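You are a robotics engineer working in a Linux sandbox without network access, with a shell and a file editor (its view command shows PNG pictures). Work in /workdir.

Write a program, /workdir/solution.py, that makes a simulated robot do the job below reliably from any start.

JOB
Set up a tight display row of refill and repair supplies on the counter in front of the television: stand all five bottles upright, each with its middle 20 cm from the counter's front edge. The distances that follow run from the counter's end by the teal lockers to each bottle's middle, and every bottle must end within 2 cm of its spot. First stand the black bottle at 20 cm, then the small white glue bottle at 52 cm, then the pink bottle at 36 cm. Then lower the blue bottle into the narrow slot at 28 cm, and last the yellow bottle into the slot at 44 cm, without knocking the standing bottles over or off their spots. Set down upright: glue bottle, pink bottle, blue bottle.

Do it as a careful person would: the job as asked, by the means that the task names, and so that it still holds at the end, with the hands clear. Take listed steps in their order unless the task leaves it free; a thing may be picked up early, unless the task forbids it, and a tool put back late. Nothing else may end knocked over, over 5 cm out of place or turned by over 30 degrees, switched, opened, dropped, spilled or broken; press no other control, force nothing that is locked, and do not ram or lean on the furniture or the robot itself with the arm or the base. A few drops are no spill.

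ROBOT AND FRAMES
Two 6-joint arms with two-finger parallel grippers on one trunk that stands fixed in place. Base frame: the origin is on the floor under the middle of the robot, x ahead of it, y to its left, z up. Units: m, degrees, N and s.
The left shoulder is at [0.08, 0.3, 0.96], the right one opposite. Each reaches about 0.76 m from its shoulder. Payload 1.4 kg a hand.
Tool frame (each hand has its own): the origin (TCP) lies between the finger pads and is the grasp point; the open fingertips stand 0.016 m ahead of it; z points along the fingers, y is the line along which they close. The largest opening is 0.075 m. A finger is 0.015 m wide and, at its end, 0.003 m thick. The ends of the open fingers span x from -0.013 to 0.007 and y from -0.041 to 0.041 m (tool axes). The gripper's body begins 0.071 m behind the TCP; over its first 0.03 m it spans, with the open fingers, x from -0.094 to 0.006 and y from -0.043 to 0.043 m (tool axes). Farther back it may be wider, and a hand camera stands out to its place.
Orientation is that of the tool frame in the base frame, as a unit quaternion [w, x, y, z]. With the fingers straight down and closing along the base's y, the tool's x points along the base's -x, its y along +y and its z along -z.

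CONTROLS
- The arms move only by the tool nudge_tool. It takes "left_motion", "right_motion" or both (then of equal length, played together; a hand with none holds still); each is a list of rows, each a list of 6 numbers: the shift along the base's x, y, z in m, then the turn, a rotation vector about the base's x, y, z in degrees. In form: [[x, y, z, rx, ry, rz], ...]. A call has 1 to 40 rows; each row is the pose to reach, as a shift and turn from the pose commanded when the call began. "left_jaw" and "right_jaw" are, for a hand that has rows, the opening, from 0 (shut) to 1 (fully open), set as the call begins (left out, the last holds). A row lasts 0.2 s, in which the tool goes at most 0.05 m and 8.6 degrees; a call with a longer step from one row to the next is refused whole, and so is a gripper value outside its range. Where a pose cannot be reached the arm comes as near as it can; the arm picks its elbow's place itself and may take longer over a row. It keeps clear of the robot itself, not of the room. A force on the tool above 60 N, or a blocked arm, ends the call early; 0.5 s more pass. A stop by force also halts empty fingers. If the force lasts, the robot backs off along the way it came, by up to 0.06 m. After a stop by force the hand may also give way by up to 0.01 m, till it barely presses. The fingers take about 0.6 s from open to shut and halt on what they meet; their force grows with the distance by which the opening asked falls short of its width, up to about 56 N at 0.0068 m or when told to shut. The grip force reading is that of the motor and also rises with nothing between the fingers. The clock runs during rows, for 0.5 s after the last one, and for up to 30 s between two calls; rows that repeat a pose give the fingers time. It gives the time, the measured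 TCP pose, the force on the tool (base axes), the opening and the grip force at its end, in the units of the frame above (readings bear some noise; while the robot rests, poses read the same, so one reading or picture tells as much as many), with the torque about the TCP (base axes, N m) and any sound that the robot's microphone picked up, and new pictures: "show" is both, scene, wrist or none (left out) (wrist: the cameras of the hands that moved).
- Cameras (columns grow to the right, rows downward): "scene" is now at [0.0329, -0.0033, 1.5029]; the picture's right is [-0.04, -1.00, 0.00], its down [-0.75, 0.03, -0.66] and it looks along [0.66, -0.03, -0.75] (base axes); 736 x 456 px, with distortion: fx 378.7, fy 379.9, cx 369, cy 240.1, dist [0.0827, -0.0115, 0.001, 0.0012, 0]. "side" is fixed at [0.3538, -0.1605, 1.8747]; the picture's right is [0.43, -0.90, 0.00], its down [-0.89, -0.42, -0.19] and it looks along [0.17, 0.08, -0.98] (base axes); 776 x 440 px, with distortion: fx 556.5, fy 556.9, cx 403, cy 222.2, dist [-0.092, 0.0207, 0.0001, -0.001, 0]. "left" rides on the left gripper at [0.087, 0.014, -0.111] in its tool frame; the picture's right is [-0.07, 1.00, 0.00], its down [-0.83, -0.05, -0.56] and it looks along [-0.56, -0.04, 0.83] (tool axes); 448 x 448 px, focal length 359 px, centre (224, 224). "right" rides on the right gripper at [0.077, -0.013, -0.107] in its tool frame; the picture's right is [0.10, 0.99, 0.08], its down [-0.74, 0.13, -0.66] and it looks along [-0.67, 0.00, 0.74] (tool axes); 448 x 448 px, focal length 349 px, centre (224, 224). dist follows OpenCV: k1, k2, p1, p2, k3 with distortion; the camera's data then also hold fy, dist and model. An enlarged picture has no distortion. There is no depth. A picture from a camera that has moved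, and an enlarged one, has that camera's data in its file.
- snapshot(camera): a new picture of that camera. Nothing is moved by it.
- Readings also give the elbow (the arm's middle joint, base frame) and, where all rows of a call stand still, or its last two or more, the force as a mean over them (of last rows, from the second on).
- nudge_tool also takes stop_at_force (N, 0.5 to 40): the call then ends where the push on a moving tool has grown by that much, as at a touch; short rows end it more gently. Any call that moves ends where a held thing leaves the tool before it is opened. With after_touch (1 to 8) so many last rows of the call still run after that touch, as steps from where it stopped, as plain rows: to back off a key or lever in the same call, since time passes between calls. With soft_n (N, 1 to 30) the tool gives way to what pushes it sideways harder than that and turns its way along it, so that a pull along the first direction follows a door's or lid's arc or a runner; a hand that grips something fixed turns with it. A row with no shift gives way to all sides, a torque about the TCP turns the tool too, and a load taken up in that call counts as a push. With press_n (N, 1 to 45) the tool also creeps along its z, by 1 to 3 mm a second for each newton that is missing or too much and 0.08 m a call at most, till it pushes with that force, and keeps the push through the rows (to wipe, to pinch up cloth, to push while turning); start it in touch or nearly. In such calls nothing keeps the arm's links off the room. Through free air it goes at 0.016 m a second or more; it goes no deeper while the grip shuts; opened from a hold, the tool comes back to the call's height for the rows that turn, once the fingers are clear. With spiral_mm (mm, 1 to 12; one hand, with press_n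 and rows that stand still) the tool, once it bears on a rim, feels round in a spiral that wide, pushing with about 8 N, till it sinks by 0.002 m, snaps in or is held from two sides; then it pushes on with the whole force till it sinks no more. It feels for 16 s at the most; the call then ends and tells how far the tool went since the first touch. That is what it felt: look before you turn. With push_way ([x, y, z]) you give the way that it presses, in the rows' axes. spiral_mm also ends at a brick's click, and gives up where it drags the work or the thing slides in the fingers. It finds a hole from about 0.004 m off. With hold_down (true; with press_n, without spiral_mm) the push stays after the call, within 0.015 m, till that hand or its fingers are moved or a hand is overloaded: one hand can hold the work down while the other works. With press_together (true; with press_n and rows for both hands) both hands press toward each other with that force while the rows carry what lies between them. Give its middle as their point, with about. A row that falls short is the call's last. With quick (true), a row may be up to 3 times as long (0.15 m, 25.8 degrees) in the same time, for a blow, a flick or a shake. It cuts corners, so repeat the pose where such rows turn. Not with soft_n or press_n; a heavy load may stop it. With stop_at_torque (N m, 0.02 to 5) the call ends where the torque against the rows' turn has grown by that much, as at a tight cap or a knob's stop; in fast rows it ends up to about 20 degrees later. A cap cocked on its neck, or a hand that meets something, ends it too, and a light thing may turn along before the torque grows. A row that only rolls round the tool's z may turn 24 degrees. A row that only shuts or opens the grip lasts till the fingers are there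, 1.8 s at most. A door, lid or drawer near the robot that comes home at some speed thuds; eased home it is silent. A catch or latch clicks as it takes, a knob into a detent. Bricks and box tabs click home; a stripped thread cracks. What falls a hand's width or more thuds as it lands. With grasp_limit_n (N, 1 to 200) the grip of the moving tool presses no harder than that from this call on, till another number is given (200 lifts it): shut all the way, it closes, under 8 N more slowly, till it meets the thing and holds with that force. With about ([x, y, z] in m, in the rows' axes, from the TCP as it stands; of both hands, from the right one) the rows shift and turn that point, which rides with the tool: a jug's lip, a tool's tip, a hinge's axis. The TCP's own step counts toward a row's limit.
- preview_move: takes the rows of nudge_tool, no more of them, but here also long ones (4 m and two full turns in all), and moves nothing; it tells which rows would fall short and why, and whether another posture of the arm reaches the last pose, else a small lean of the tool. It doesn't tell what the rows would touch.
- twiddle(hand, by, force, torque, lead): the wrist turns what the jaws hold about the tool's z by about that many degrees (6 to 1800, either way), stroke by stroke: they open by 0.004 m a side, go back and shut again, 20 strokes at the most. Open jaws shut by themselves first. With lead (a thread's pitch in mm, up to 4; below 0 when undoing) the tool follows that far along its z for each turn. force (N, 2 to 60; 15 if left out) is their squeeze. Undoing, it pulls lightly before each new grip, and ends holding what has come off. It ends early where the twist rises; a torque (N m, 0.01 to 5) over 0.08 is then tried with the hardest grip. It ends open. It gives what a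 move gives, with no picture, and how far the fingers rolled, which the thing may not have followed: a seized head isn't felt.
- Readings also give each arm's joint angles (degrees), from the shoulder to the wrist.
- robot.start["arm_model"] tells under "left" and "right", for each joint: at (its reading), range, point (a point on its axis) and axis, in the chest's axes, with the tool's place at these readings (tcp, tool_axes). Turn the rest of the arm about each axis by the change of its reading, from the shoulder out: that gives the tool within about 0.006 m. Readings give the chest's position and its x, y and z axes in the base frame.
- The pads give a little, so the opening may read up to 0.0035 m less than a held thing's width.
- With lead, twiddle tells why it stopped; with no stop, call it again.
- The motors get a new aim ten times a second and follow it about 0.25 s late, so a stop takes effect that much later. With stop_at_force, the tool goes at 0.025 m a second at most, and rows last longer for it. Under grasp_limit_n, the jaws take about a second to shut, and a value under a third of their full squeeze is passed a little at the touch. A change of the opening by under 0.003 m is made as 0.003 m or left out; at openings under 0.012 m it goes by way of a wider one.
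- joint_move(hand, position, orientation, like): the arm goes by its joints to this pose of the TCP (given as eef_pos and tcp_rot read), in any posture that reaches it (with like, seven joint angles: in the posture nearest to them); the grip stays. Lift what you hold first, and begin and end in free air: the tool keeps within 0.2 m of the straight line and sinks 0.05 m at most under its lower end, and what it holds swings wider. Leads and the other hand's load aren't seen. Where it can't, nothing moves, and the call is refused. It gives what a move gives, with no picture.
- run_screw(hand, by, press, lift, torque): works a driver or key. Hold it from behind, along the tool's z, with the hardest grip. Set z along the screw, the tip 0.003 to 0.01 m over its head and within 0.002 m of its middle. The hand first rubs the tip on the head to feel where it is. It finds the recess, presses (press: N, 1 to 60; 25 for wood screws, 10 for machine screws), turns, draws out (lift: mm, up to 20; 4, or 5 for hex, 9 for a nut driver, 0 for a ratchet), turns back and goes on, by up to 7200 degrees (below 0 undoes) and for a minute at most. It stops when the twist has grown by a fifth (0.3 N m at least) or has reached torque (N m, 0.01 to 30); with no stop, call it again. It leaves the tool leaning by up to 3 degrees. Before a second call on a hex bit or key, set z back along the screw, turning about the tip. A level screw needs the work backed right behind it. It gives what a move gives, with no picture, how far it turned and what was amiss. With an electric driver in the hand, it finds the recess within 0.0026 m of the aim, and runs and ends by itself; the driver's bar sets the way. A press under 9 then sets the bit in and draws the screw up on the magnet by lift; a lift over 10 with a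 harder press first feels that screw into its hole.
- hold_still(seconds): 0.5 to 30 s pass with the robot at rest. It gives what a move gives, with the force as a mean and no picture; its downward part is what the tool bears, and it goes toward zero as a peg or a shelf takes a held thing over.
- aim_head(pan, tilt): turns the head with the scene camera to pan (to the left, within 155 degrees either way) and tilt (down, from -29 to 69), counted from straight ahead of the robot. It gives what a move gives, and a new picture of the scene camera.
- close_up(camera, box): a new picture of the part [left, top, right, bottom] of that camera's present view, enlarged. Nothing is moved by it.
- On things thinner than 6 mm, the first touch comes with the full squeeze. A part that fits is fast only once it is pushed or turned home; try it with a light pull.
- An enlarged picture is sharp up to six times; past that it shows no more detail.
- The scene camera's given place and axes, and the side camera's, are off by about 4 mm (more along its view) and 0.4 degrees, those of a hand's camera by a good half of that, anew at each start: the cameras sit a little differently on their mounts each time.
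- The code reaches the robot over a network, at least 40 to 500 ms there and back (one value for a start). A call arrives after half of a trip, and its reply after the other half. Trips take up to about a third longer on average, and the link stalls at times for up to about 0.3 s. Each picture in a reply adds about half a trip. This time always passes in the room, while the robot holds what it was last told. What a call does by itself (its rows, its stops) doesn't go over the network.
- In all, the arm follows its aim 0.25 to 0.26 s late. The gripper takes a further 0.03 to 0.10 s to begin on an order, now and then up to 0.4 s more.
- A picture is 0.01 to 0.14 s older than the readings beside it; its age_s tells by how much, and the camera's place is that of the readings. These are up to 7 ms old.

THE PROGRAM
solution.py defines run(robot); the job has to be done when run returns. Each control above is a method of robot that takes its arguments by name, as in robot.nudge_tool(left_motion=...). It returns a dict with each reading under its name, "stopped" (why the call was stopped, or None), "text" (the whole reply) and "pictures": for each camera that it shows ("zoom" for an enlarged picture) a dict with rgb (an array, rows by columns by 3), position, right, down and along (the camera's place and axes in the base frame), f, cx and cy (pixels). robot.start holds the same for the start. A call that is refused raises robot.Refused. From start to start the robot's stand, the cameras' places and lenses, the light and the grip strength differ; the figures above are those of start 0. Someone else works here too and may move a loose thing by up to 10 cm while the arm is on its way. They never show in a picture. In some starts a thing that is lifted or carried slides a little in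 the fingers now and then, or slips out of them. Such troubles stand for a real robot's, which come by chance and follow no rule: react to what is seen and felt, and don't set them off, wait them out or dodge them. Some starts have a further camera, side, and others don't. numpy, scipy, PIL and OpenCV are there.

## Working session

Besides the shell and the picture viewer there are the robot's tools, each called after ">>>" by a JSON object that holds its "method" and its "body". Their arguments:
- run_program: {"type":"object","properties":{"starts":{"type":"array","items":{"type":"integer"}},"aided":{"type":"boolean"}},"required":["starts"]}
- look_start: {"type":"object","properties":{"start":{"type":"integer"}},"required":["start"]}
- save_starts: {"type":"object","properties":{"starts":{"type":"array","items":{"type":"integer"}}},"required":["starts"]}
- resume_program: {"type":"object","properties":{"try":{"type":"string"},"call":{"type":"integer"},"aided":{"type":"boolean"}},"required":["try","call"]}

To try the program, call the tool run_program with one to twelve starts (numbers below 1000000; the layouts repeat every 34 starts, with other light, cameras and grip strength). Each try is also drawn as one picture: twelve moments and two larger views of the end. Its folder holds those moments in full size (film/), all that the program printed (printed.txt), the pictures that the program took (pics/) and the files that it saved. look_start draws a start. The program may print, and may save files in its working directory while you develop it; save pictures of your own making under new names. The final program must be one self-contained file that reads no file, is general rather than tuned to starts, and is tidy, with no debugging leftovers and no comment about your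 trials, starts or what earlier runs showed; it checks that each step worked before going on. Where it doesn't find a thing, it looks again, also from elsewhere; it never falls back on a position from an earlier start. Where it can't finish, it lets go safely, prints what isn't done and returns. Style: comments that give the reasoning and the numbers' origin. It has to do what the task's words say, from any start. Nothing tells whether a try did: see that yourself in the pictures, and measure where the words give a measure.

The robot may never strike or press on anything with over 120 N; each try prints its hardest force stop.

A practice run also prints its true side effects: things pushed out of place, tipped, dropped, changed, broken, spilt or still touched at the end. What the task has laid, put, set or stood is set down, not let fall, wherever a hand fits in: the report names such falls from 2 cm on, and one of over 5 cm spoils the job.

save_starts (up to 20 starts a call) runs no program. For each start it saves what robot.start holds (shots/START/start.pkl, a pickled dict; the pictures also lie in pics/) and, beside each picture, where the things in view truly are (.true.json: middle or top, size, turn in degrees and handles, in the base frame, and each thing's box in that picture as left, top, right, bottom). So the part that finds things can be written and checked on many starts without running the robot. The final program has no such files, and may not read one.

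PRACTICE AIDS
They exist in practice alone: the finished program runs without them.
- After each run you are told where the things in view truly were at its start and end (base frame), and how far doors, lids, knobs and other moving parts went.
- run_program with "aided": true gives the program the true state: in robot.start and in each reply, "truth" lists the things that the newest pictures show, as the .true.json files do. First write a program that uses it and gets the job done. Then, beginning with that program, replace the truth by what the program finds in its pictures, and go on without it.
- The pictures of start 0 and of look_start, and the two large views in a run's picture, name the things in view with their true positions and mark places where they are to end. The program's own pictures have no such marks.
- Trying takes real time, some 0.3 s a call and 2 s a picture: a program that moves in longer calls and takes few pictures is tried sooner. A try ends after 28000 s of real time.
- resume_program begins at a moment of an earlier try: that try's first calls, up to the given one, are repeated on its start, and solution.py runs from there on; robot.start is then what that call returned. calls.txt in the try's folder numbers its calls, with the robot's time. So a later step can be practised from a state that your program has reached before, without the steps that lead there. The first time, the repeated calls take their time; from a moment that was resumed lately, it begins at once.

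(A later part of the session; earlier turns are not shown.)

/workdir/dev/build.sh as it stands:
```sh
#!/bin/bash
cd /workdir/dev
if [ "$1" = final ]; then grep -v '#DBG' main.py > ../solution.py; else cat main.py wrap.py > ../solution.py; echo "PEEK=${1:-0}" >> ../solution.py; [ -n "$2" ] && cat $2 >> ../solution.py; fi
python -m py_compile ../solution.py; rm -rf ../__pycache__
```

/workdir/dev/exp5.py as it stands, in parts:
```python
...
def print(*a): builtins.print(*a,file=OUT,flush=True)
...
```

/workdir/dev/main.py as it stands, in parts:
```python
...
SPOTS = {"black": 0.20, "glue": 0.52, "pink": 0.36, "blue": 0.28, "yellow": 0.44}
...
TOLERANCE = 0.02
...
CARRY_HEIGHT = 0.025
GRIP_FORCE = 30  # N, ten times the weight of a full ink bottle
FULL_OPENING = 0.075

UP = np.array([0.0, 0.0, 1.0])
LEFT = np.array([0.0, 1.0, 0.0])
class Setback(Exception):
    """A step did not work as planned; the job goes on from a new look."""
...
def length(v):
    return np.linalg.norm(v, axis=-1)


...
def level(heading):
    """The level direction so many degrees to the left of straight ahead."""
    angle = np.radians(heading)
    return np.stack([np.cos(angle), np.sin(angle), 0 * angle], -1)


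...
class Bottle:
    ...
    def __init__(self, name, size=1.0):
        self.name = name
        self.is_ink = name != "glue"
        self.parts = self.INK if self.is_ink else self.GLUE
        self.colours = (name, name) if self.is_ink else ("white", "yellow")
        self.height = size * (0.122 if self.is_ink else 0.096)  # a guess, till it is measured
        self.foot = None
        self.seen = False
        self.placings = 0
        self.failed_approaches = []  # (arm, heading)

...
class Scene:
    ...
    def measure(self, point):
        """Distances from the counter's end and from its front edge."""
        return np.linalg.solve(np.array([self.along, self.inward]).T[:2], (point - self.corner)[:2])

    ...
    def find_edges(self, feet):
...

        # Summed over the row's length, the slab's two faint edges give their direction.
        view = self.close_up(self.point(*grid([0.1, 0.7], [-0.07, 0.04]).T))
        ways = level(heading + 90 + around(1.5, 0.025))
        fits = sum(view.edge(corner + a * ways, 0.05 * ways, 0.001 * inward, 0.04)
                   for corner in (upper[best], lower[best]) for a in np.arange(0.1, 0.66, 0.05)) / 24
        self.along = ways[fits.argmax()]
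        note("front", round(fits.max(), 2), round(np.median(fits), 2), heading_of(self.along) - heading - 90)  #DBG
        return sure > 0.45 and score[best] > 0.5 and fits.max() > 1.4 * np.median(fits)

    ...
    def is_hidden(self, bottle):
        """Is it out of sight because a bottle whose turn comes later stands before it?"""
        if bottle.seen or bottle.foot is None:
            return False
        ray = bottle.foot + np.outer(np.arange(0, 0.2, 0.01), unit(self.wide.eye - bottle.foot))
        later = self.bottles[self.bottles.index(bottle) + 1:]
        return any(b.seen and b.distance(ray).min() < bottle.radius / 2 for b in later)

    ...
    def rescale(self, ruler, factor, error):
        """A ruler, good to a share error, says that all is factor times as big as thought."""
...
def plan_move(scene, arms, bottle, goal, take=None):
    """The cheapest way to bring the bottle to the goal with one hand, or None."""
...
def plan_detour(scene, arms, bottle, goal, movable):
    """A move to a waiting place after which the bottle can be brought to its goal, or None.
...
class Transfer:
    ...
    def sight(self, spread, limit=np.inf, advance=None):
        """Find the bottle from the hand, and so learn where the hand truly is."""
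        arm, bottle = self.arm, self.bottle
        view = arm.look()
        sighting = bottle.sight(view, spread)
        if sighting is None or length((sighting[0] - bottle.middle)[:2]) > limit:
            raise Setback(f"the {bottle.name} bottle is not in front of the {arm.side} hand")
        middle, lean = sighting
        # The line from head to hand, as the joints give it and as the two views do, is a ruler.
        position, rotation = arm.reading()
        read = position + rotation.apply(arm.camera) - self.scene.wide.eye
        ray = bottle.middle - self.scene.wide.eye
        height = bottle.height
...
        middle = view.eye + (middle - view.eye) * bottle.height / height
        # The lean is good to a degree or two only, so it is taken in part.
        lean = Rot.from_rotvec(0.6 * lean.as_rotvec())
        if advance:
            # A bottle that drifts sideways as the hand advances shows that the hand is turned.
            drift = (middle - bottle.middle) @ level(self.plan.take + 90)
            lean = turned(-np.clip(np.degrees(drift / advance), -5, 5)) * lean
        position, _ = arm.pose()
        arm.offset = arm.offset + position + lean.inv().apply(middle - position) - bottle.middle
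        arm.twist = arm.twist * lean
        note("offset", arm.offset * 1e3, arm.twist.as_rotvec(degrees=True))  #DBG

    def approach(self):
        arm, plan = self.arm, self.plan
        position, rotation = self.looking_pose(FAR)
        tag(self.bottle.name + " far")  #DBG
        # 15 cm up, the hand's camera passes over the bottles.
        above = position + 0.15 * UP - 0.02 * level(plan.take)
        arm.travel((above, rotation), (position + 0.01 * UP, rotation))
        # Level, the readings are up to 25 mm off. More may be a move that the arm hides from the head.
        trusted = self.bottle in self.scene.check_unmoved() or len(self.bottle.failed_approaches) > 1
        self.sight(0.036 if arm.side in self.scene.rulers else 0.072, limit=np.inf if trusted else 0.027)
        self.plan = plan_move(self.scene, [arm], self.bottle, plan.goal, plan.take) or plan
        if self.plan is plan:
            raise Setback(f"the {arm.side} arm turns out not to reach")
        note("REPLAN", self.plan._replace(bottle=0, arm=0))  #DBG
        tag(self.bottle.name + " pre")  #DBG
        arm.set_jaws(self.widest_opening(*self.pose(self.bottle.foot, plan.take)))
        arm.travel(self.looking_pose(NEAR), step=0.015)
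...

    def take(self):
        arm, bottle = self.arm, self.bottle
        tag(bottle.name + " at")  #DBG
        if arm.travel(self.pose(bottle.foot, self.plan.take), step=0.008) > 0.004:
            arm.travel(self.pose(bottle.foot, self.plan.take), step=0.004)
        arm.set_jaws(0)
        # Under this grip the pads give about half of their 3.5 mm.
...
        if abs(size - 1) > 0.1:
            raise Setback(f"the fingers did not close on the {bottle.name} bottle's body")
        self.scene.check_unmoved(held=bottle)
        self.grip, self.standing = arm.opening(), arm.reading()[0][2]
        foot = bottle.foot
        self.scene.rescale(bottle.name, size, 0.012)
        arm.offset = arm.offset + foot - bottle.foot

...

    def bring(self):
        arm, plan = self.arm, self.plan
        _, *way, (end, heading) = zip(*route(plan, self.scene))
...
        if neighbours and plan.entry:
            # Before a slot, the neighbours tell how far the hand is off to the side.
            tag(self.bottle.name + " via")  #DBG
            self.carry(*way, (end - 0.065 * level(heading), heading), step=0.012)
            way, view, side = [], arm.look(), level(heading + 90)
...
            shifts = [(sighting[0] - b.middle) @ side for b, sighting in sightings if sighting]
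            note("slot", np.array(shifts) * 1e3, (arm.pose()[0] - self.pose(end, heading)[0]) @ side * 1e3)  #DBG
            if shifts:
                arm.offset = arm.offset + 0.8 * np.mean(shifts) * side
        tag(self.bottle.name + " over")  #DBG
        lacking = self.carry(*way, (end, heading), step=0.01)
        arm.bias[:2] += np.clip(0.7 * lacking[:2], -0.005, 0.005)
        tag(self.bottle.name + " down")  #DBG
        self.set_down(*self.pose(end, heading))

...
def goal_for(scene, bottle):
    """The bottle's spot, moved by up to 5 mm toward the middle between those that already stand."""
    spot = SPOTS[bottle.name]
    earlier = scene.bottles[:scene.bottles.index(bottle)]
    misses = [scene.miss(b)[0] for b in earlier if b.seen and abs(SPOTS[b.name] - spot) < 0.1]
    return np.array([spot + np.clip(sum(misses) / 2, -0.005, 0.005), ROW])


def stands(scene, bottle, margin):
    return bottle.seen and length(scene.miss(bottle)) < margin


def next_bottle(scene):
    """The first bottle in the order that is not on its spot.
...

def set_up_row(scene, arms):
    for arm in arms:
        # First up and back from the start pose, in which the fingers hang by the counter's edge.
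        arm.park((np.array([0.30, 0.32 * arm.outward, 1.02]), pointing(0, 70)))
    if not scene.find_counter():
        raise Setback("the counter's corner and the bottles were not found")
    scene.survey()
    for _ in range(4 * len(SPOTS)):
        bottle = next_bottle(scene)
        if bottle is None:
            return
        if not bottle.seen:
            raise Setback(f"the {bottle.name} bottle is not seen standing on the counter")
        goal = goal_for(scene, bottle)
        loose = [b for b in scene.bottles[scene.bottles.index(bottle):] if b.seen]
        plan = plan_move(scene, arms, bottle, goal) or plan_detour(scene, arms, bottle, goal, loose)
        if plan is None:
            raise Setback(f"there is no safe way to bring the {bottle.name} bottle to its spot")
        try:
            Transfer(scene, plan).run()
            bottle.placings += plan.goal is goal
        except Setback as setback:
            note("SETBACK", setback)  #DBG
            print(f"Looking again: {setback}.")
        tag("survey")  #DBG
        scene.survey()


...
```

View /workdir/runs/014_start2047/film.png

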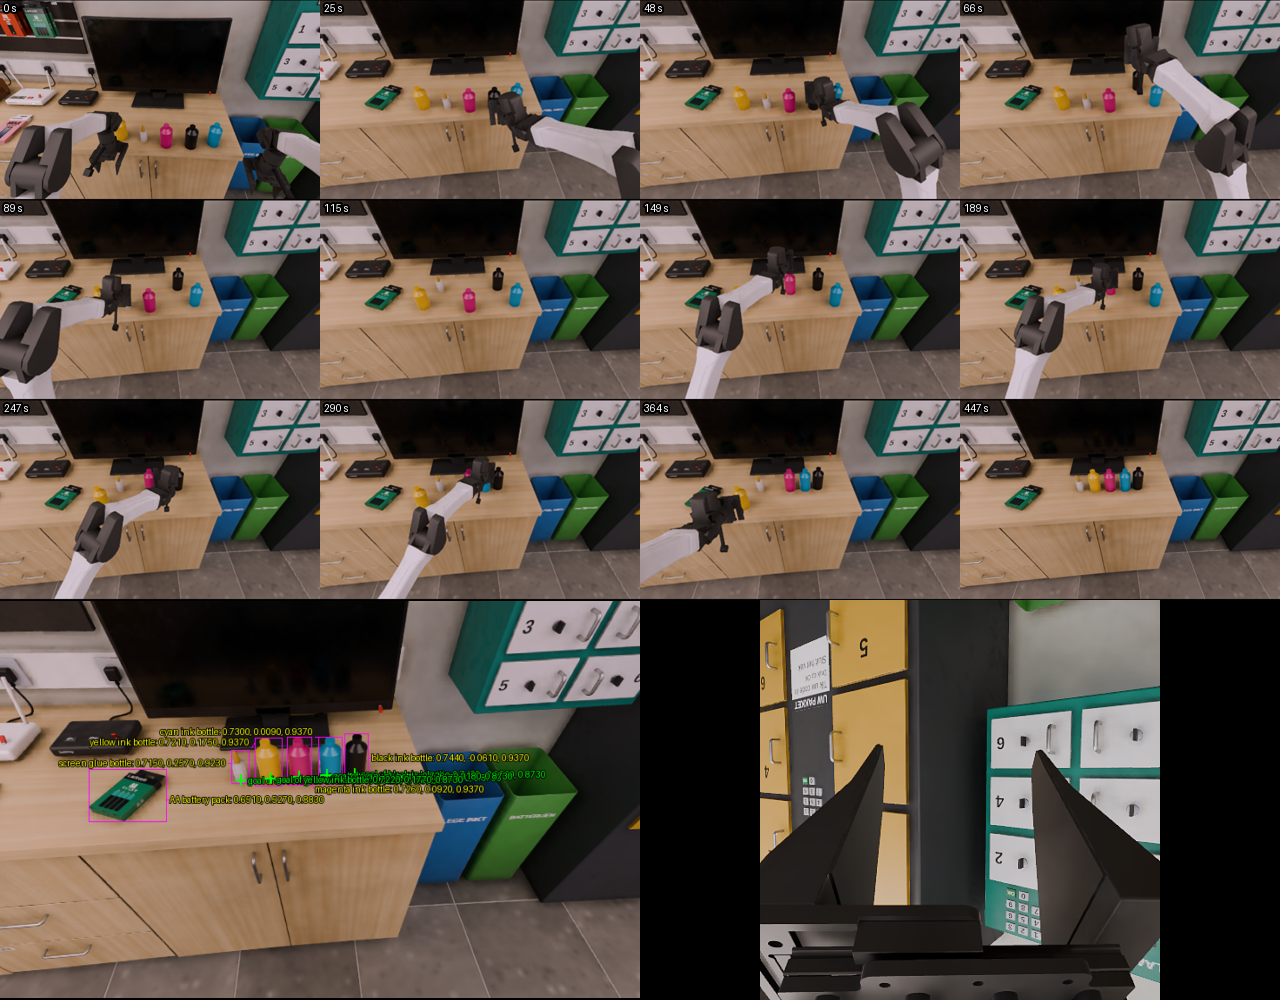

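```bash
cd /workdir/dev && cp ../solution.py solution_v2.py && python - <<'E'
s=open('main.py').read()
def rep(a,b):
    global s
    assert s.count(a)==1,(s.count(a),a)
    s=s.replace(a,b)
rep("for _ in range(4 * len(SPOTS)):","for _ in range(MOST_TRIES * len(SPOTS)):")
rep('''        goal = goal_for(scene, bottle)
        loose''','''        if len(bottle.failed_approaches) >= MOST_TRIES:
            raise Setback(f"the {bottle.name} bottle could not be taken from any side")
        goal = goal_for(scene, bottle)
        loose''')
rep("FULL_OPENING = 0.075\n","FULL_OPENING = 0.075\nMOST_TRIES = 7  # for each bottle, corrections and slips included\n")
rep("# N, ten times the weight of a full ink bottle","# N, six times the weight of a heavy ink bottle")
rep('''        return sure > 0.45''','''        # About half of each outline has to show, and the front has to stand out from the grain.
        return sure > 0.45''')
rep("# Level, the readings are up to 25 mm off. More may be a move that the arm hides from the head.","# Soft joints explain some 27 mm on the level. More may be a move that the arm hides from the head.")
rep('''        self.scene.rescale(arm.side, read @ ray / ((ray - arm.twist.apply(middle - view.eye)) @ ray), 0.02)
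''','''        seen = ray - arm.twist.apply(middle - view.eye)
        self.scene.rescale(arm.side, (read @ ray) / (seen @ ray), error=0.02)
''')
rep("size, 0.012)","size, error=0.012)")
rep('''    def approach(self):
''','''    def approach(self):
        """Bring the open hand before the bottle, looking from far and from near."""
''')
rep('''    def take(self):
''','''    def take(self):
        """Close on the body. Its width shows that the grip is good, and is a further ruler."""
''')
rep('''    def bring(self):
''','''    def bring(self):
        """Carry the bottle along its route and set it down at the goal."""
''')
rep('''def set_up_row(scene, arms):
''','''def set_up_row(scene, arms):
    """Look, move the first bottle that is not on its spot, and look again, till all stand."""
''')
open('main.py','w').write(s)
E
./build.sh final; sed -n '/^class Transfer/,$p' ../solution.py
```

```text
class Transfer:
    """One bottle taken, carried and set down."""

    def __init__(self, scene, plan):
        self.scene, self.plan, self.arm, self.bottle = scene, plan, plan.arm, plan.bottle
        self.grip = None  # the opening while the bottle is held
        self.standing = None  # the hand's height while the held bottle stands

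    def run(self):
        try:
            self.approach()
            self.take()
            self.lift()
            self.bring()
        except Setback:
            if self.standing is None:
                self.bottle.failed_approaches.append((self.arm, self.plan.take))
            raise
        finally:
            self.leave()

    def pose(self, foot, heading):
        return grip_point(self.bottle, foot, heading), pointing(heading, self.plan.pitch)

    def looking_pose(self, short):
        """Short of the bottle, and so steep that the hand's camera has its foot well in view."""
        bottle, heading = self.bottle, self.plan.take
        position, _ = self.pose(bottle.foot - short * level(heading), heading)
        toe = bottle.foot - bottle.radius * level(heading)
        for pitch in np.maximum(self.plan.pitch, range(28, 38)):  # from 28 on, the camera clears the counter
            sight = unit(toe - position - pointing(heading, pitch).apply(self.arm.camera))
            if pitch + self.arm.view_below > np.degrees(np.arcsin(-sight[2])) + 4:
                break
        return position, pointing(heading, pitch)

    def widest_opening(self, position, rotation):
        """The opening that leaves the fingers no less room outside than inside."""
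        way = position - np.outer(np.linspace(0, FAR, 9), level(heading_of(rotation.apply(UP))))
        narrow = narrow_opening(self.bottle)
        room = clearance(self.scene, self.bottle, self.arm, narrow, way, rotation).min()
        return np.clip(narrow + room - 0.0045, narrow, FULL_OPENING)

    def sight(self, spread, limit=np.inf, advance=None):
        """Find the bottle from the hand, and so learn where the hand truly is."""
        arm, bottle = self.arm, self.bottle
        view = arm.look()
        sighting = bottle.sight(view, spread)
        if sighting is None or length((sighting[0] - bottle.middle)[:2]) > limit:
            raise Setback(f"the {bottle.name} bottle is not in front of the {arm.side} hand")
        middle, lean = sighting
        # The line from head to hand, as the joints give it and as the two views do, is a ruler.
        position, rotation = arm.reading()
        read = position + rotation.apply(arm.camera) - self.scene.wide.eye
        ray = bottle.middle - self.scene.wide.eye
        height = bottle.height
        seen = ray - arm.twist.apply(middle - view.eye)
        self.scene.rescale(arm.side, (read @ ray) / (seen @ ray), error=0.02)
        middle = view.eye + (middle - view.eye) * bottle.height / height
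        # The lean is good to a degree or two only, so it is taken in part.
        lean = Rot.from_rotvec(0.6 * lean.as_rotvec())
        if advance:
            # A bottle that drifts sideways as the hand advances shows that the hand is turned.
            drift = (middle - bottle.middle) @ level(self.plan.take + 90)
            lean = turned(-np.clip(np.degrees(drift / advance), -5, 5)) * lean
        position, _ = arm.pose()
        arm.offset = arm.offset + position + lean.inv().apply(middle - position) - bottle.middle
        arm.twist = arm.twist * lean

    def approach(self):
        """Bring the open hand before the bottle, looking from far and from near."""
        arm, plan = self.arm, self.plan
        position, rotation = self.looking_pose(FAR)
        # 15 cm up, the hand's camera passes over the bottles.
        above = position + 0.15 * UP - 0.02 * level(plan.take)
        arm.travel((above, rotation), (position + 0.01 * UP, rotation))
        # Soft joints explain some 27 mm on the level. More may be a move that the arm hides from the head.
        trusted = self.bottle in self.scene.check_unmoved() or len(self.bottle.failed_approaches) > 1
        self.sight(0.036 if arm.side in self.scene.rulers else 0.072, limit=np.inf if trusted else 0.027)
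        self.plan = plan_move(self.scene, [arm], self.bottle, plan.goal, plan.take) or plan
        if self.plan is plan:
            raise Setback(f"the {arm.side} arm turns out not to reach")
        arm.set_jaws(self.widest_opening(*self.pose(self.bottle.foot, plan.take)))
        arm.travel(self.looking_pose(NEAR), step=0.015)
        self.sight(0.016, advance=FAR - NEAR)

    def take(self):
        """Close on the body. Its width shows that the grip is good, and is a further ruler."""
        arm, bottle = self.arm, self.bottle
        if arm.travel(self.pose(bottle.foot, self.plan.take), step=0.008) > 0.004:
            arm.travel(self.pose(bottle.foot, self.plan.take), step=0.004)
        arm.set_jaws(0)
        # Under this grip the pads give about half of their 3.5 mm.
        size = (arm.opening() + 0.0017) / (2 * bottle.radius)
        if abs(size - 1) > 0.1:
            raise Setback(f"the fingers did not close on the {bottle.name} bottle's body")
        self.scene.check_unmoved(held=bottle)
        self.grip, self.standing = arm.opening(), arm.reading()[0][2]
        foot = bottle.foot
        self.scene.rescale(bottle.name, size, error=0.012)
        arm.offset = arm.offset + foot - bottle.foot

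    def lift(self):
        """Bottles weigh from 0.5 to 5 N. A low aim takes the weight up by degrees, without dragging."""
        foot, heading = self.bottle.foot, self.plan.take
        self.arm.load = 0.5
        for _ in range(12):
            if self.carry((foot + 0.012 * UP, heading), step=0.006)[2] < 0.006:
                self.carry((foot + CARRY_HEIGHT * UP, heading), step=0.008)
                return
        raise Setback(f"the {self.bottle.name} bottle does not come up")

    def holds(self):
        return self.grip is not None and self.arm.opening() > self.grip - 0.008

    def carry(self, *places, step):
        lacking = self.arm.carry(*(self.pose(*place) for place in places), step=step)
        if not self.holds():
            raise Setback(f"the {self.bottle.name} bottle slipped out of the fingers")
        return lacking

    def bring(self):
        """Carry the bottle along its route and set it down at the goal."""
        arm, plan = self.arm, self.plan
        _, *way, (end, heading) = zip(*route(plan, self.scene))
        neighbours = [b for b in self.scene.others(self.bottle) if length(b.foot - end) < 0.11]
        if neighbours and plan.entry:
            # Before a slot, the neighbours tell how far the hand is off to the side.
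            self.carry(*way, (end - 0.065 * level(heading), heading), step=0.012)
            way, view, side = [], arm.look(), level(heading + 90)
            sightings = [(b, b.sight(view, 0.016, least_share=0.7)) for b in neighbours]
            shifts = [(sighting[0] - b.middle) @ side for b, sighting in sightings if sighting]
            if shifts:
                arm.offset = arm.offset + 0.8 * np.mean(shifts) * side
        lacking = self.carry(*way, (end, heading), step=0.01)
        arm.bias[:2] += np.clip(0.7 * lacking[:2], -0.005, 0.005)
        self.set_down(*self.pose(end, heading))

    def set_down(self, position, rotation):
        """Lower the bottle till the counter bears it and holds the hand above its aim."""
        arm = self.arm
        position = np.r_[position[:2], self.standing - arm.offset[2]]
        self.grip = None
        arm.move((position, rotation), step=0.005)
        arm.load = 0.0
        for _ in range(3):
            position = position - 0.006 * UP
            above = -arm.move((position, rotation), step=0.003)[2]
            if above > 0.003:
                break
        if above > 0.013:
            # The bottle has slid down in the fingers; ease off, or the wrist gives and tilts it.
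            arm.move((position + (above - 0.005) * UP, rotation), step=0.003)

    def leave(self):
        """Set down what is still held, let go, back out straight and park."""
        arm = self.arm
        if self.holds():
            with suppress(Setback):
                self.set_down(*arm.pose())
        arm.load = 0.0
        position, rotation = arm.pose()
        arm.set_jaws(max(arm.opening(), self.widest_opening(position, rotation)))
        back = -level(heading_of(rotation.apply(UP)))
        for out, up, step in ((0.06, 0.008, 0.012), (0.11, 0.02, 0.03), (0.13, 0.17, 0.03)):
            with suppress(Setback):  # each leg leads farther from whatever stopped the last
                arm.travel((position + out * back + up * UP, rotation), step=step)
        arm.park()


def goal_for(scene, bottle):
    """The bottle's spot, moved by up to 5 mm toward the middle between those that already stand."""
    spot = SPOTS[bottle.name]
    earlier = scene.bottles[:scene.bottles.index(bottle)]
    misses = [scene.miss(b)[0] for b in earlier if b.seen and abs(SPOTS[b.name] - spot) < 0.1]
    return np.array([spot + np.clip(sum(misses) / 2, -0.005, 0.005), ROW])


def stands(scene, bottle, margin):
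    return bottle.seen and length(scene.miss(bottle)) < margin


def next_bottle(scene):
    """The first bottle in the order that is not on its spot.

    The measure itself may be some 7 mm off. So a bottle whose turn it still is gets put
    right from 7 mm on. Later that would upset the order, and is done only from 15 mm on.
    """
    for k, bottle in enumerate(scene.bottles):
        if bottle.placings and scene.is_hidden(bottle):
            continue
        if not stands(scene, bottle, 0.015 if bottle.placings < 4 else TOLERANCE):
            return bottle
        its_turn = bottle.placings < 3 and not any(b.placings for b in scene.bottles[k + 1:])
        if its_turn and length(scene.measure(bottle.foot) - goal_for(scene, bottle)) > 0.007:
            return bottle
    return None


def set_up_row(scene, arms):
    """Look, move the first bottle that is not on its spot, and look again, till all stand."""
    for arm in arms:
        # First up and back from the start pose, in which the fingers hang by the counter's edge.
        arm.park((np.array([0.30, 0.32 * arm.outward, 1.02]), pointing(0, 70)))
    if not scene.find_counter():
        raise Setback("the counter's corner and the bottles were not found")
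    scene.survey()
    for _ in range(MOST_TRIES * len(SPOTS)):
        bottle = next_bottle(scene)
        if bottle is None:
            return
        if not bottle.seen:
            raise Setback(f"the {bottle.name} bottle is not seen standing on the counter")
        if len(bottle.failed_approaches) >= MOST_TRIES:
            raise Setback(f"the {bottle.name} bottle could not be taken from any side")
        goal = goal_for(scene, bottle)
        loose = [b for b in scene.bottles[scene.bottles.index(bottle):] if b.seen]
        plan = plan_move(scene, arms, bottle, goal) or plan_detour(scene, arms, bottle, goal, loose)
        if plan is None:
            raise Setback(f"there is no safe way to bring the {bottle.name} bottle to its spot")
        try:
            Transfer(scene, plan).run()
            bottle.placings += plan.goal is goal
        except Setback as setback:
            print(f"Looking again: {setback}.")
        scene.survey()


def run(robot):
    link = Link(robot)
    scene = Scene(link)
    try:
        set_up_row(scene, [Arm(link, "left"), Arm(link, "right")])
    except Setback as setback:
        print(f"Stopped: {setback}.")
    undone = [b.name for b in scene.bottles if not stands(scene, b, TOLERANCE)]
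    if undone:
        print(f"Not standing on its spot: {', '.join(undone)}.")
    else:
        print("All five bottles stand on their spots.")
```

```bash
cd /workdir/dev && python - <<'E'
s=open('main.py').read()
def rep(a,b):
    global s
    assert s.count(a)==1,(s.count(a),a)
    s=s.replace(a,b)
def between(a,b,new):
    global s
    i=s.index(a); j=s.index(b,i); s=s[:i]+new+s[j:]
rep('''        self.placings = 0
''','''        self.placings = 0  # how often it has been set down on its spot
        self.settled = False  # within the tolerance, and not to be corrected any more
''')
between("def next_bottle(","def set_up_row(",'''def next_bottle(scene):
    """The first bottle in the order that has not been set down well on its spot.

    The measure itself may be some 7 mm off. So a bottle whose turn it still is gets put
    right from 7 mm on. Later that would upset the order, and is done only from 15 mm on.
    """
    for k, bottle in enumerate(scene.bottles):
        if not bottle.placings:
            return bottle
        if scene.is_hidden(bottle):
            continue
        if not stands(scene, bottle, TOLERANCE if bottle.settled else 0.015):
            return bottle
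        its_turn = not bottle.settled and not any(b.placings for b in scene.bottles[k + 1:])
        if its_turn and length(scene.measure(bottle.foot) - goal_for(scene, bottle)) > 0.007:
            return bottle
    return None


''')
between("        loose = [b for b","        if plan is None:\n",'''        plan = plan_move(scene, arms, bottle, goal)
        tries = bottle.placings + len(bottle.failed_approaches)
        if bottle.placings and stands(scene, bottle, TOLERANCE) and (plan is None or tries >= 3):
            bottle.settled = True
            continue
        loose = [b for b in scene.bottles if b is bottle or (b.seen and not b.placings)]
        plan = plan or plan_detour(scene, arms, bottle, goal, loose)
''')
rep('''            bottle.placings += plan.goal is goal
''','''            plan.bottle.failed_approaches.clear()
            if plan.goal is goal:
                bottle.placings += 1
''')
open('main.py','w').write(s)
E
./build.sh final; sed -n '/^def set_up_row/,/^def run/p' ../solution.py; python -c "
import random;random.seed(5)
L=[7,0,1,3,4,5,6,10,12,13,15,16, 17,18,20,21,22,24,25,28,29,30,31,7, 2,8,9,11,14,19,23,26,27,32,33,21]
print([34*random.randrange(500,29000)+l for l in L])"
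```

```text
def set_up_row(scene, arms):
    """Look, move the first bottle that is not on its spot, and look again, till all stand."""
    for arm in arms:
        # First up and back from the start pose, in which the fingers hang by the counter's edge.
        arm.park((np.array([0.30, 0.32 * arm.outward, 1.02]), pointing(0, 70)))
    if not scene.find_counter():
        raise Setback("the counter's corner and the bottles were not found")
    scene.survey()
    for _ in range(MOST_TRIES * len(SPOTS)):
        bottle = next_bottle(scene)
        if bottle is None:
            return
        if not bottle.seen:
            raise Setback(f"the {bottle.name} bottle is not seen standing on the counter")
        if len(bottle.failed_approaches) >= MOST_TRIES:
            raise Setback(f"the {bottle.name} bottle could not be taken from any side")
        goal = goal_for(scene, bottle)
        plan = plan_move(scene, arms, bottle, goal)
        tries = bottle.placings + len(bottle.failed_approaches)
        if bottle.placings and stands(scene, bottle, TOLERANCE) and (plan is None or tries >= 3):
            bottle.settled = True
            continue
        loose = [b for b in scene.bottles if b is bottle or (b.seen and not b.placings)]
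        plan = plan or plan_detour(scene, arms, bottle, goal, loose)
        if plan is None:
            raise Setback(f"there is no safe way to bring the {bottle.name} bottle to its spot")
        try:
            Transfer(scene, plan).run()
            plan.bottle.failed_approaches.clear()
            if plan.goal is goal:
                bottle.placings += 1
        except Setback as setback:
            print(f"Looking again: {setback}.")
        scene.survey()


def run(robot):
[710981, 301580, 843405, 416435, 902908, 786221, 954522, 841306, 743422, 607525, 49315, 953240, 535755, 881502, 294460, 740031, 74788, 191750, 143131, 431216, 539609, 984568, 291717, 441191, 622780, 130602, 656413, 294791, 31600, 831625, 258457, 471742, 328399, 219876, 983449, 870115]
```

>>> {"method": "run_program", "body": {"starts": [710981,301580,843405,416435,902908,786221,954522,841306,743422,607525,49315,953240]}}

```text
start 710981: the program ran to its end; ended at 317 s after 177 calls; force stops 0; side effects: none; picture: runs/015_start710981/film.png
truly, at the start (base frame, m): black ink bottle middle [0.588, -0.036, 0.937], turned 84.0 degrees; demo counter top top [0.751, 0.892, 0.873], turned -85.0 degrees; screen glue bottle middle [0.588, 0.198, 0.923], turned 96.0 degrees; magenta ink bottle middle [0.578, 0.083, 0.937], turned 108.0 degrees; cyan ink bottle middle [0.618, -0.146, 0.937], turned 104.0 degrees; yellow ink bottle middle [0.59, 0.316, 0.937], turned 96.0 degrees; AA battery pack middle [0.651, 0.527, 0.883], turned -109.0 degrees
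truly, at the end (base frame, m): black ink bottle middle [0.744, -0.06, 0.937], turned 63.0 degrees; demo counter top top [0.751, 0.892, 0.873], turned -85.0 degrees; screen glue bottle middle [0.721, 0.257, 0.923], turned 123.0 degrees; magenta ink bottle middle [0.729, 0.095, 0.937], turned 112.0 degrees; cyan ink bottle middle [0.728, 0.014, 0.937], turned 139.0 degrees; yellow ink bottle middle [0.724, 0.175, 0.937], turned 85.0 degrees; AA battery pack middle [0.651, 0.527, 0.883], turned -109.0 degrees
truly, parts that move: television power switch turns from 0 (shut) to 50 (open) degrees: -0 at the start, -0 to -0 on the way, -0 at the end; media box power switch turns from 0 (shut) to 50 (open) degrees: 0 at the start, 0 to 0 on the way, 0 at the end; media box next channel key slides from 0 (shut) to 2 (open) mm: -0 at the start, -0 to -0 on the way, -0 at the end
All five bottles stand on their spots.

start 301580: the program ran to its end; ended at 336 s after 194 calls; force stops 0; side effects: none; picture: runs/015_start301580/film.png
truly, at the start (base frame, m): black ink bottle middle [0.52, -0.216, 0.937], turned 80.0 degrees; demo counter top top [0.831, 0.662, 0.878], turned -95.0 degrees; screen glue bottle middle [0.541, 0.028, 0.925], turned 79.0 degrees; magenta ink bottle middle [0.537, -0.109, 0.937], turned 93.0 degrees; cyan ink bottle middle [0.54, -0.356, 0.937], turned 97.0 degrees; yellow ink bottle middle [0.572, 0.145, 0.937], turned 81.0 degrees; AA battery pack middle [0.639, 0.404, 0.888], turned -65.0 degrees; demo counter speaker right door middle [0.491, -0.236, 0.467], turned to 0.0 degrees (shut 0.0, open 110.0); demo counter speaker left door middle [0.53, 0.211, 0.467], turned to 0.0 degrees (shut 0.0, open 110.0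)
truly, at the end (base frame, m): black ink bottle middle [0.653, -0.276, 0.937], turned 49.0 degrees; demo counter top top [0.831, 0.662, 0.878], turned -95.0 degrees; screen glue bottle middle [0.685, 0.043, 0.925], turned 94.0 degrees; magenta ink bottle middle [0.668, -0.118, 0.937], turned 93.0 degrees; cyan ink bottle middle [0.664, -0.2, 0.937], turned 87.0 degrees; yellow ink bottle middle [0.675, -0.038, 0.937], turned 69.0 degrees
truly, parts that move: demo counter speaker right door turns from 0 (shut) to 110 (open) degrees: 0 at the start, 0 to 0 on the way, 0 at the end; demo counter speaker left door turns from 0 (shut) to 110 (open) degrees: 0 at the start, 0 to 0 on the way, 0 at the end; television power switch turns from 0 (shut) to 50 (open) degrees: -0 at the start, -0 to -0 on the way, -0 at the end; media box power switch turns from 0 (shut) to 50 (open) degrees: 0 at the start, 0 to 0 on the way, 0 at the end; media box next channel key slides from 0 (shut) to 2 (open) mm: -0 at the start, -0 to -0 on the way, -0 at the end
Looking again: the right arm stopped: stopped in row 11 (right hand): the held thing left the tool; the commanded pose is now the measured one.
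Looking again: the right arm stopped: stopped in row 1 (right hand): the held thing left the tool; the commanded pose is now the measured one.
Looking again: the right arm stopped: stopped in row 7 (right hand): the held thing left the tool; the commanded pose is now the measured one.
All five bottles stand on their spots.

start 843405: the program ran to its end; ended at 225 s after 133 calls; force stops 0; side effects: none; picture: runs/015_start843405/film.png
truly, at the start (base frame, m): black ink bottle middle [0.549, -0.127, 0.929], turned 98.0 degrees; demo counter top top [0.659, 0.792, 0.87], turned -83.0 degrees; screen glue bottle middle [0.511, 0.121, 0.917], turned 104.0 degrees; magenta ink bottle middle [0.522, 0.007, 0.929], turned 106.0 degrees; cyan ink bottle middle [0.58, -0.245, 0.929], turned 105.0 degrees; yellow ink bottle middle [0.517, 0.221, 0.929], turned 96.0 degrees; AA battery pack middle [0.592, 0.458, 0.88], turned 141.0 degrees; demo counter speaker left door middle [0.459, 0.297, 0.464], turned to 0.0 degrees (shut 0.0, open 110.0); media box power switch middle [0.755, 0.535, 0.917], turned to 0.0 degrees (shut 0.0, open 50.0)
truly, at the end (base frame, m): black ink bottle middle [0.681, -0.14, 0.929], turned 82.0 degrees; demo counter top top [0.659, 0.792, 0.87], turned -83.0 degrees; screen glue bottle middle [0.639, 0.171, 0.917], turned 136.0 degrees; magenta ink bottle middle [0.662, 0.018, 0.929], turned 103.0 degrees; cyan ink bottle middle [0.672, -0.062, 0.929], turned 106.0 degrees; yellow ink bottle middle [0.656, 0.092, 0.929], turned 91.0 degrees; AA battery pack middle [0.592, 0.458, 0.88], turned 141.0 degrees; phone case pack middle [0.548, 0.781, 0.879], turned -136.0 degrees
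truly, parts that move: demo counter speaker left door turns from 0 (shut) to 110 (open) degrees: 0 at the start, 0 to 0 on the way, 0 at the end; media box power switch turns from 0 (shut) to 50 (open) degrees: 0 at the start, 0 to 0 on the way, 0 at the end; television power switch turns from 0 (shut) to 50 (open) degrees: -0 at the start, -0 to -0 on the way, -0 at the end; media box next channel key slides from 0 (shut) to 2 (open) mm: -0 at the start, -0 to -0 on the way, -0 at the end
All five bottles stand on their spots.

start 416435: the program ran to its end; ended at 294 s after 160 calls; force stops 0; side effects: none; picture: runs/015_start416435/film.png
truly, at the start (base frame, m): black ink bottle middle [0.477, -0.232, 0.949], turned 72.0 degrees; demo counter top top [0.796, 0.661, 0.885], turned -95.0 degrees; screen glue bottle middle [0.506, 0.024, 0.936], turned 89.0 degrees; magenta ink bottle middle [0.508, -0.102, 0.949], turned 70.0 degrees; cyan ink bottle middle [0.492, -0.35, 0.949], turned 81.0 degrees; yellow ink bottle middle [0.549, 0.124, 0.949], turned 100.0 degrees; AA battery pack middle [0.571, 0.37, 0.895], turned -156.0 degrees; phone case pack middle [0.662, 0.646, 0.894], turned 82.0 degrees; demo counter speaker left door middle [0.497, 0.209, 0.474], turned to 0.0 degrees (shut 0.0, open 110.0); demo counter speaker right door middle [0.458, -0.238, 0.474], turned to 0.0 degrees (shut 0.0, open 110.0)
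truly, at the end (base frame, m): black ink bottle middle [0.627, -0.273, 0.949], turned 52.0 degrees; demo counter top top [0.796, 0.661, 0.885], turned -95.0 degrees; screen glue bottle middle [0.658, 0.042, 0.936], turned 119.0 degrees; magenta ink bottle middle [0.64, -0.119, 0.949], turned 72.0 degrees; cyan ink bottle middle [0.636, -0.196, 0.949], turned 91.0 degrees; yellow ink bottle middle [0.644, -0.04, 0.949], turned 82.0 degrees; phone case pack middle [0.662, 0.646, 0.894], turned 82.0 degrees; AA battery pack middle [0.571, 0.37, 0.895], turned -156.0 degrees
truly, parts that move: demo counter speaker left door turns from 0 (shut) to 110 (open) degrees: 0 at the start, 0 to 0 on the way, 0 at the end; demo counter speaker right door turns from 0 (shut) to 110 (open) degrees: 0 at the start, 0 to 0 on the way, 0 at the end; television power switch turns from 0 (shut) to 50 (open) degrees: -0 at the start, -0 to -0 on the way, -0 at the end; media box power switch turns from 0 (shut) to 50 (open) degrees: 0 at the start, 0 to 0 on the way, 0 at the end; media box next channel key slides from 0 (shut) to 2 (open) mm: -0 at the start, -0 to -0 on the way, -0 at the end
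Looking again: the right arm stopped: stopped in row 16 (right hand): the held thing left the tool; the commanded pose is now the measured one.
All five bottles stand on their spots.

start 902908: the program ran to its end; ended at 251 s after 159 calls; force stops 0; side effects: none; picture: runs/015_start902908/film.png
truly, at the start (base frame, m): black ink bottle middle [0.569, -0.168, 0.937], turned 82.0 degrees; demo counter top top [0.788, 0.743, 0.874], turned -90.0 degrees; screen glue bottle middle [0.57, 0.059, 0.924], turned 104.0 degrees; magenta ink bottle middle [0.567, -0.054, 0.937], turned 77.0 degrees; cyan ink bottle middle [0.576, -0.285, 0.937], turned 71.0 degrees; yellow ink bottle middle [0.581, 0.178, 0.937], turned 106.0 degrees; AA battery pack middle [0.619, 0.392, 0.884], turned -70.0 degrees; demo counter speaker left door middle [0.531, 0.266, 0.462], turned to 0.0 degrees (shut 0.0, open 110.0)
truly, at the end (base frame, m): black ink bottle middle [0.707, -0.199, 0.937], turned 58.0 degrees; demo counter top top [0.788, 0.743, 0.874], turned -90.0 degrees; screen glue bottle middle [0.705, 0.119, 0.924], turned 132.0 degrees; magenta ink bottle middle [0.703, -0.047, 0.937], turned 71.0 degrees; cyan ink bottle middle [0.706, -0.124, 0.937], turned 75.0 degrees; yellow ink bottle middle [0.704, 0.036, 0.937], turned 93.0 degrees; AA battery pack middle [0.619, 0.392, 0.884], turned -70.0 degrees; phone case pack middle [0.608, 0.752, 0.883], turned -65.0 degrees
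truly, parts that move: demo counter speaker left door turns from 0 (shut) to 110 (open) degrees: 0 at the start, 0 to 0 on the way, 0 at the end; television power switch turns from 0 (shut) to 50 (open) degrees: -0 at the start, -0 to -0 on the way, -0 at the end; media box power switch turns from 0 (shut) to 50 (open) degrees: 0 at the start, 0 to 0 on the way, 0 at the end; media box next channel key slides from 0 (shut) to 2 (open) mm: -0 at the start, -0 to -0 on the way, -0 at the end
Looking again: the right arm stopped: stopped in row 9 (right hand): the held thing left the tool; the commanded pose is now the measured one.
All five bottles stand on their spots.

start 786221: the program ran to its end; ended at 207 s after 121 calls; force stops 0; side effects: none; picture: runs/015_start786221/film.png
truly, at the start (base frame, m): black ink bottle middle [0.522, -0.105, 0.947], turned 101.0 degrees; demo counter top top [0.71, 0.807, 0.889], turned -88.0 degrees; screen glue bottle middle [0.517, 0.126, 0.935], turned 101.0 degrees; magenta ink bottle middle [0.497, 0.017, 0.947], turned 107.0 degrees; cyan ink bottle middle [0.549, -0.232, 0.947], turned 111.0 degrees; yellow ink bottle middle [0.509, 0.24, 0.947], turned 84.0 degrees; AA battery pack middle [0.602, 0.508, 0.899], turned -122.0 degrees; demo counter speaker left door middle [0.467, 0.323, 0.477], turned to 0.0 degrees (shut 0.0, open 110.0)
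truly, at the end (base frame, m): black ink bottle middle [0.654, -0.143, 0.947], turned 68.0 degrees; demo counter top top [0.71, 0.807, 0.889], turned -88.0 degrees; screen glue bottle middle [0.642, 0.17, 0.935], turned 125.0 degrees; magenta ink bottle middle [0.648, 0.01, 0.947], turned 110.0 degrees; cyan ink bottle middle [0.646, -0.064, 0.947], turned 110.0 degrees; yellow ink bottle middle [0.647, 0.092, 0.947], turned 73.0 degrees; phone case pack middle [0.54, 0.733, 0.898], turned -142.0 degrees; AA battery pack middle [0.602, 0.508, 0.899], turned -122.0 degrees
truly, parts that move: demo counter speaker left door turns from 0 (shut) to 110 (open) degrees: 0 at the start, 0 to 0 on the way, 0 at the end; television power switch turns from 0 (shut) to 50 (open) degrees: -0 at the start, -0 to -0 on the way, -0 at the end; media box power switch turns from 0 (shut) to 50 (open) degrees: 0 at the start, 0 to 0 on the way, 0 at the end
All five bottles stand on their spots.

start 954522: the program ran to its end; ended at 349 s after 170 calls; force stops 0; side effects: none; picture: runs/015_start954522/film.png
truly, at the start (base frame, m): black ink bottle middle [0.538, -0.104, 0.946], turned 108.0 degrees; demo counter top top [0.733, 0.814, 0.887], turned -87.0 degrees; screen glue bottle middle [0.534, 0.147, 0.934], turned 79.0 degrees; magenta ink bottle middle [0.552, 0.002, 0.946], turned 107.0 degrees; cyan ink bottle middle [0.566, -0.233, 0.946], turned 108.0 degrees; yellow ink bottle middle [0.54, 0.263, 0.946], turned 94.0 degrees; AA battery pack middle [0.595, 0.434, 0.897], turned -95.0 degrees; demo counter speaker left door middle [0.498, 0.326, 0.475], turned to 0.0 degrees (shut 0.0, open 110.0)
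truly, at the end (base frame, m): black ink bottle middle [0.695, -0.134, 0.946], turned 88.0 degrees; demo counter top top [0.733, 0.814, 0.887], turned -87.0 degrees; screen glue bottle middle [0.678, 0.178, 0.934], turned 94.0 degrees; magenta ink bottle middle [0.684, 0.018, 0.946], turned 109.0 degrees; cyan ink bottle middle [0.692, -0.059, 0.946], turned 106.0 degrees; yellow ink bottle middle [0.677, 0.1, 0.946], turned 107.0 degrees; AA battery pack middle [0.595, 0.434, 0.897], turned -95.0 degrees; phone case pack middle [0.609, 0.712, 0.896], turned -136.0 degrees
truly, parts that move: demo counter speaker left door turns from 0 (shut) to 110 (open) degrees: 0 at the start, 0 to 0 on the way, 0 at the end; television power switch turns from 0 (shut) to 50 (open) degrees: -0 at the start, -0 to -0 on the way, -0 at the end; media box power switch turns from 0 (shut) to 50 (open) degrees: 0 at the start, 0 to 0 on the way, 0 at the end; media box next channel key slides from 0 (shut) to 2 (open) mm: -0 at the start, -0 to -0 on the way, -0 at the end
All five bottles stand on their spots.

start 841306: the program ran to its end; ended at 264 s after 138 calls; force stops 0; side effects: none; picture: runs/015_start841306/film.png
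truly, at the start (base frame, m): black ink bottle middle [0.547, -0.113, 0.929], turned 103.0 degrees; demo counter top top [0.764, 0.784, 0.87], turned -89.0 degrees; screen glue bottle middle [0.56, 0.119, 0.917], turned 91.0 degrees; magenta ink bottle middle [0.542, -0.008, 0.929], turned 101.0 degrees; cyan ink bottle middle [0.561, -0.233, 0.929], turned 86.0 degrees; yellow ink bottle middle [0.557, 0.244, 0.929], turned 99.0 degrees; AA battery pack middle [0.578, 0.425, 0.88], turned -157.0 degrees; demo counter speaker left door middle [0.516, 0.312, 0.465], turned to 0.0 degrees (shut 0.0, open 110.0)
truly, at the end (base frame, m): black ink bottle middle [0.691, -0.15, 0.929], turned 75.0 degrees; demo counter top top [0.764, 0.784, 0.87], turned -89.0 degrees; screen glue bottle middle [0.69, 0.17, 0.917], turned 112.0 degrees; magenta ink bottle middle [0.69, 0.008, 0.929], turned 106.0 degrees; cyan ink bottle middle [0.69, -0.069, 0.929], turned 76.0 degrees; yellow ink bottle middle [0.691, 0.087, 0.929], turned 88.0 degrees; AA battery pack middle [0.578, 0.425, 0.88], turned -157.0 degrees
truly, parts that move: demo counter speaker left door turns from 0 (shut) to 110 (open) degrees: 0 at the start, 0 to 0 on the way, 0 at the end; television power switch turns from 0 (shut) to 50 (open) degrees: -0 at the start, -0 to -0 on the way, -0 at the end; media box power switch turns from 0 (shut) to 50 (open) degrees: 0 at the start, 0 to 0 on the way, 0 at the end; media box next channel key slides from 0 (shut) to 2 (open) mm: -0 at the start, -0 to -0 on the way, -0 at the end
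All five bottles stand on their spots.

start 743422: the program ran to its end; ended at 230 s after 117 calls; force stops 0; side effects: none; picture: runs/015_start743422/film.png
truly, at the start (base frame, m): black ink bottle middle [0.551, 0.011, 0.941], turned 99.0 degrees; demo counter top top [0.834, 0.896, 0.882], turned -94.0 degrees; screen glue bottle middle [0.555, 0.241, 0.929], turned 87.0 degrees; magenta ink bottle middle [0.566, 0.122, 0.941], turned 101.0 degrees; cyan ink bottle middle [0.553, -0.13, 0.941], turned 69.0 degrees; yellow ink bottle middle [0.576, 0.353, 0.941], turned 102.0 degrees; AA battery pack middle [0.65, 0.648, 0.892], turned -82.0 degrees
truly, at the end (base frame, m): black ink bottle middle [0.679, -0.047, 0.941], turned 75.0 degrees; demo counter top top [0.834, 0.896, 0.882], turned -94.0 degrees; screen glue bottle middle [0.703, 0.267, 0.929], turned 102.0 degrees; magenta ink bottle middle [0.69, 0.11, 0.941], turned 104.0 degrees; cyan ink bottle middle [0.683, 0.031, 0.941], turned 88.0 degrees; yellow ink bottle middle [0.697, 0.186, 0.941], turned 81.0 degrees; AA battery pack middle [0.65, 0.648, 0.892], turned -82.0 degrees
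truly, parts that move: television power switch turns from 0 (shut) to 50 (open) degrees: -0 at the start, -0 to -0 on the way, -0 at the end; media box power switch turns from 0 (shut) to 50 (open) degrees: 0 at the start, 0 to 0 on the way, 0 at the end
All five bottles stand on their spots.

start 607525: the program ran to its end; ended at 198 s after 118 calls; force stops 0; side effects: none; picture: runs/015_start607525/film.png
truly, at the start (base frame, m): black ink bottle middle [0.511, -0.171, 0.947], turned 108.0 degrees; demo counter top top [0.694, 0.746, 0.886], turned -86.0 degrees; screen glue bottle middle [0.499, 0.064, 0.934], turned 101.0 degrees; magenta ink bottle middle [0.521, -0.056, 0.947], turned 78.0 degrees; cyan ink bottle middle [0.547, -0.309, 0.947], turned 108.0 degrees; yellow ink bottle middle [0.521, 0.195, 0.947], turned 107.0 degrees; AA battery pack middle [0.576, 0.404, 0.896], turned -46.0 degrees; phone case pack middle [0.542, 0.646, 0.895], turned -108.0 degrees; demo counter speaker left door middle [0.465, 0.254, 0.474], turned to 0.0 degrees (shut 0.0, open 110.0); media box power switch middle [0.778, 0.481, 0.934], turned to 0.0 degrees (shut 0.0, open 50.0); demo counter speaker right door middle [0.495, -0.194, 0.474], turned to 0.0 degrees (shut 0.0, open 110.0); media box next channel key middle [0.772, 0.54, 0.927], slid to -0.0 (shut 0.0, open 0.002)
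truly, at the end (base frame, m): black ink bottle middle [0.666, -0.203, 0.947], turned 94.0 degrees; demo counter top top [0.694, 0.746, 0.886], turned -86.0 degrees; screen glue bottle middle [0.65, 0.109, 0.934], turned 120.0 degrees; magenta ink bottle middle [0.657, -0.052, 0.947], turned 75.0 degrees; cyan ink bottle middle [0.66, -0.122, 0.947], turned 112.0 degrees; yellow ink bottle middle [0.652, 0.026, 0.947], turned 95.0 degrees; phone case pack middle [0.542, 0.646, 0.895], turned -108.0 degrees; AA battery pack middle [0.576, 0.404, 0.896], turned -46.0 degrees
truly, parts that move: demo counter speaker left door turns from 0 (shut) to 110 (open) degrees: 0 at the start, 0 to 0 on the way, 0 at the end; media box power switch turns from 0 (shut) to 50 (open) degrees: 0 at the start, 0 to 0 on the way, 0 at the end; demo counter speaker right door turns from 0 (shut) to 110 (open) degrees: 0 at the start, 0 to 0 on the way, 0 at the end; media box next channel key slides from 0 (shut) to 2 (open) mm: -0 at the start, -0 to -0 on the way, -0 at the end; television power switch turns from 0 (shut) to 50 (open) degrees: -0 at the start, -0 to -0 on the way, -0 at the end
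All five bottles stand on their spots.

start 49315: the program ran to its end; ended at 204 s after 116 calls; force stops 0; side effects: none; picture: runs/015_start49315/film.png
truly, at the start (base frame, m): black ink bottle middle [0.547, -0.009, 0.939], turned 79.0 degrees; demo counter top top [0.735, 0.907, 0.88], turned -87.0 degrees; screen glue bottle middle [0.547, 0.215, 0.927], turned 88.0 degrees; magenta ink bottle middle [0.552, 0.095, 0.939], turned 80.0 degrees; cyan ink bottle middle [0.59, -0.135, 0.939], turned 75.0 degrees; yellow ink bottle middle [0.552, 0.336, 0.939], turned 75.0 degrees; AA battery pack middle [0.622, 0.625, 0.89], turned -123.0 degrees; demo counter speaker left door middle [0.5, 0.419, 0.469], turned to 0.0 degrees (shut 0.0, open 110.0)
truly, at the end (base frame, m): black ink bottle middle [0.694, -0.043, 0.939], turned 53.0 degrees; demo counter top top [0.735, 0.907, 0.88], turned -87.0 degrees; screen glue bottle middle [0.675, 0.273, 0.927], turned 108.0 degrees; magenta ink bottle middle [0.685, 0.111, 0.939], turned 83.0 degrees; cyan ink bottle middle [0.691, 0.033, 0.939], turned 95.0 degrees; yellow ink bottle middle [0.685, 0.192, 0.939], turned 61.0 degrees; AA battery pack middle [0.622, 0.625, 0.89], turned -123.0 degrees
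truly, parts that move: demo counter speaker left door turns from 0 (shut) to 110 (open) degrees: 0 at the start, 0 to 0 on the way, 0 at the end; television power switch turns from 0 (shut) to 50 (open) degrees: -0 at the start, -0 to -0 on the way, -0 at the end; media box power switch turns from 0 (shut) to 50 (open) degrees: 0 at the start, 0 to 0 on the way, 0 at the end
All five bottles stand on their spots.

start 953240: the program ran to its end; ended at 248 s after 149 calls; force stops 0; side effects: none; picture: runs/015_start953240/film.png
truly, at the start (base frame, m): black ink bottle middle [0.577, -0.205, 0.946], turned 81.0 degrees; demo counter top top [0.713, 0.716, 0.888], turned -84.0 degrees; screen glue bottle middle [0.558, 0.019, 0.934], turned 104.0 degrees; magenta ink bottle middle [0.57, -0.092, 0.946], turned 100.0 degrees; cyan ink bottle middle [0.612, -0.333, 0.946], turned 83.0 degrees; yellow ink bottle middle [0.572, 0.155, 0.946], turned 91.0 degrees; AA battery pack middle [0.604, 0.377, 0.898], turned -37.0 degrees; demo counter speaker left door middle [0.502, 0.216, 0.476], turned to 0.0 degrees (shut 0.0, open 110.0); media box power switch middle [0.806, 0.453, 0.935], turned to 0.0 degrees (shut 0.0, open 50.0); demo counter speaker right door middle [0.547, -0.23, 0.476], turned to 0.0 degrees (shut 0.0, open 110.0)
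truly, at the end (base frame, m): black ink bottle middle [0.723, -0.23, 0.946], turned 64.0 degrees; demo counter top top [0.713, 0.716, 0.888], turned -84.0 degrees; screen glue bottle middle [0.693, 0.089, 0.934], turned 127.0 degrees; magenta ink bottle middle [0.702, -0.077, 0.946], turned 97.0 degrees; cyan ink bottle middle [0.712, -0.155, 0.946], turned 89.0 degrees; yellow ink bottle middle [0.694, 0.011, 0.946], turned 85.0 degrees; phone case pack middle [0.577, 0.655, 0.897], turned -59.0 degrees; AA battery pack middle [0.604, 0.377, 0.898], turned -37.0 degrees
truly, parts that move: demo counter speaker left door turns from 0 (shut) to 110 (open) degrees: 0 at the start, 0 to 0 on the way, 0 at the end; media box power switch turns from 0 (shut) to 50 (open) degrees: 0 at the start, 0 to 0 on the way, 0 at the end; demo counter speaker right door turns from 0 (shut) to 110 (open) degrees: 0 at the start, 0 to 0 on the way, 0 at the end; television power switch turns from 0 (shut) to 50 (open) degrees: -0 at the start, -0 to -0 on the way, -0 at the end; media box next channel key slides from 0 (shut) to 2 (open) mm: -0 at the start, -0 to -0 on the way, -0 at the end
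All five bottles stand on their spots.
```

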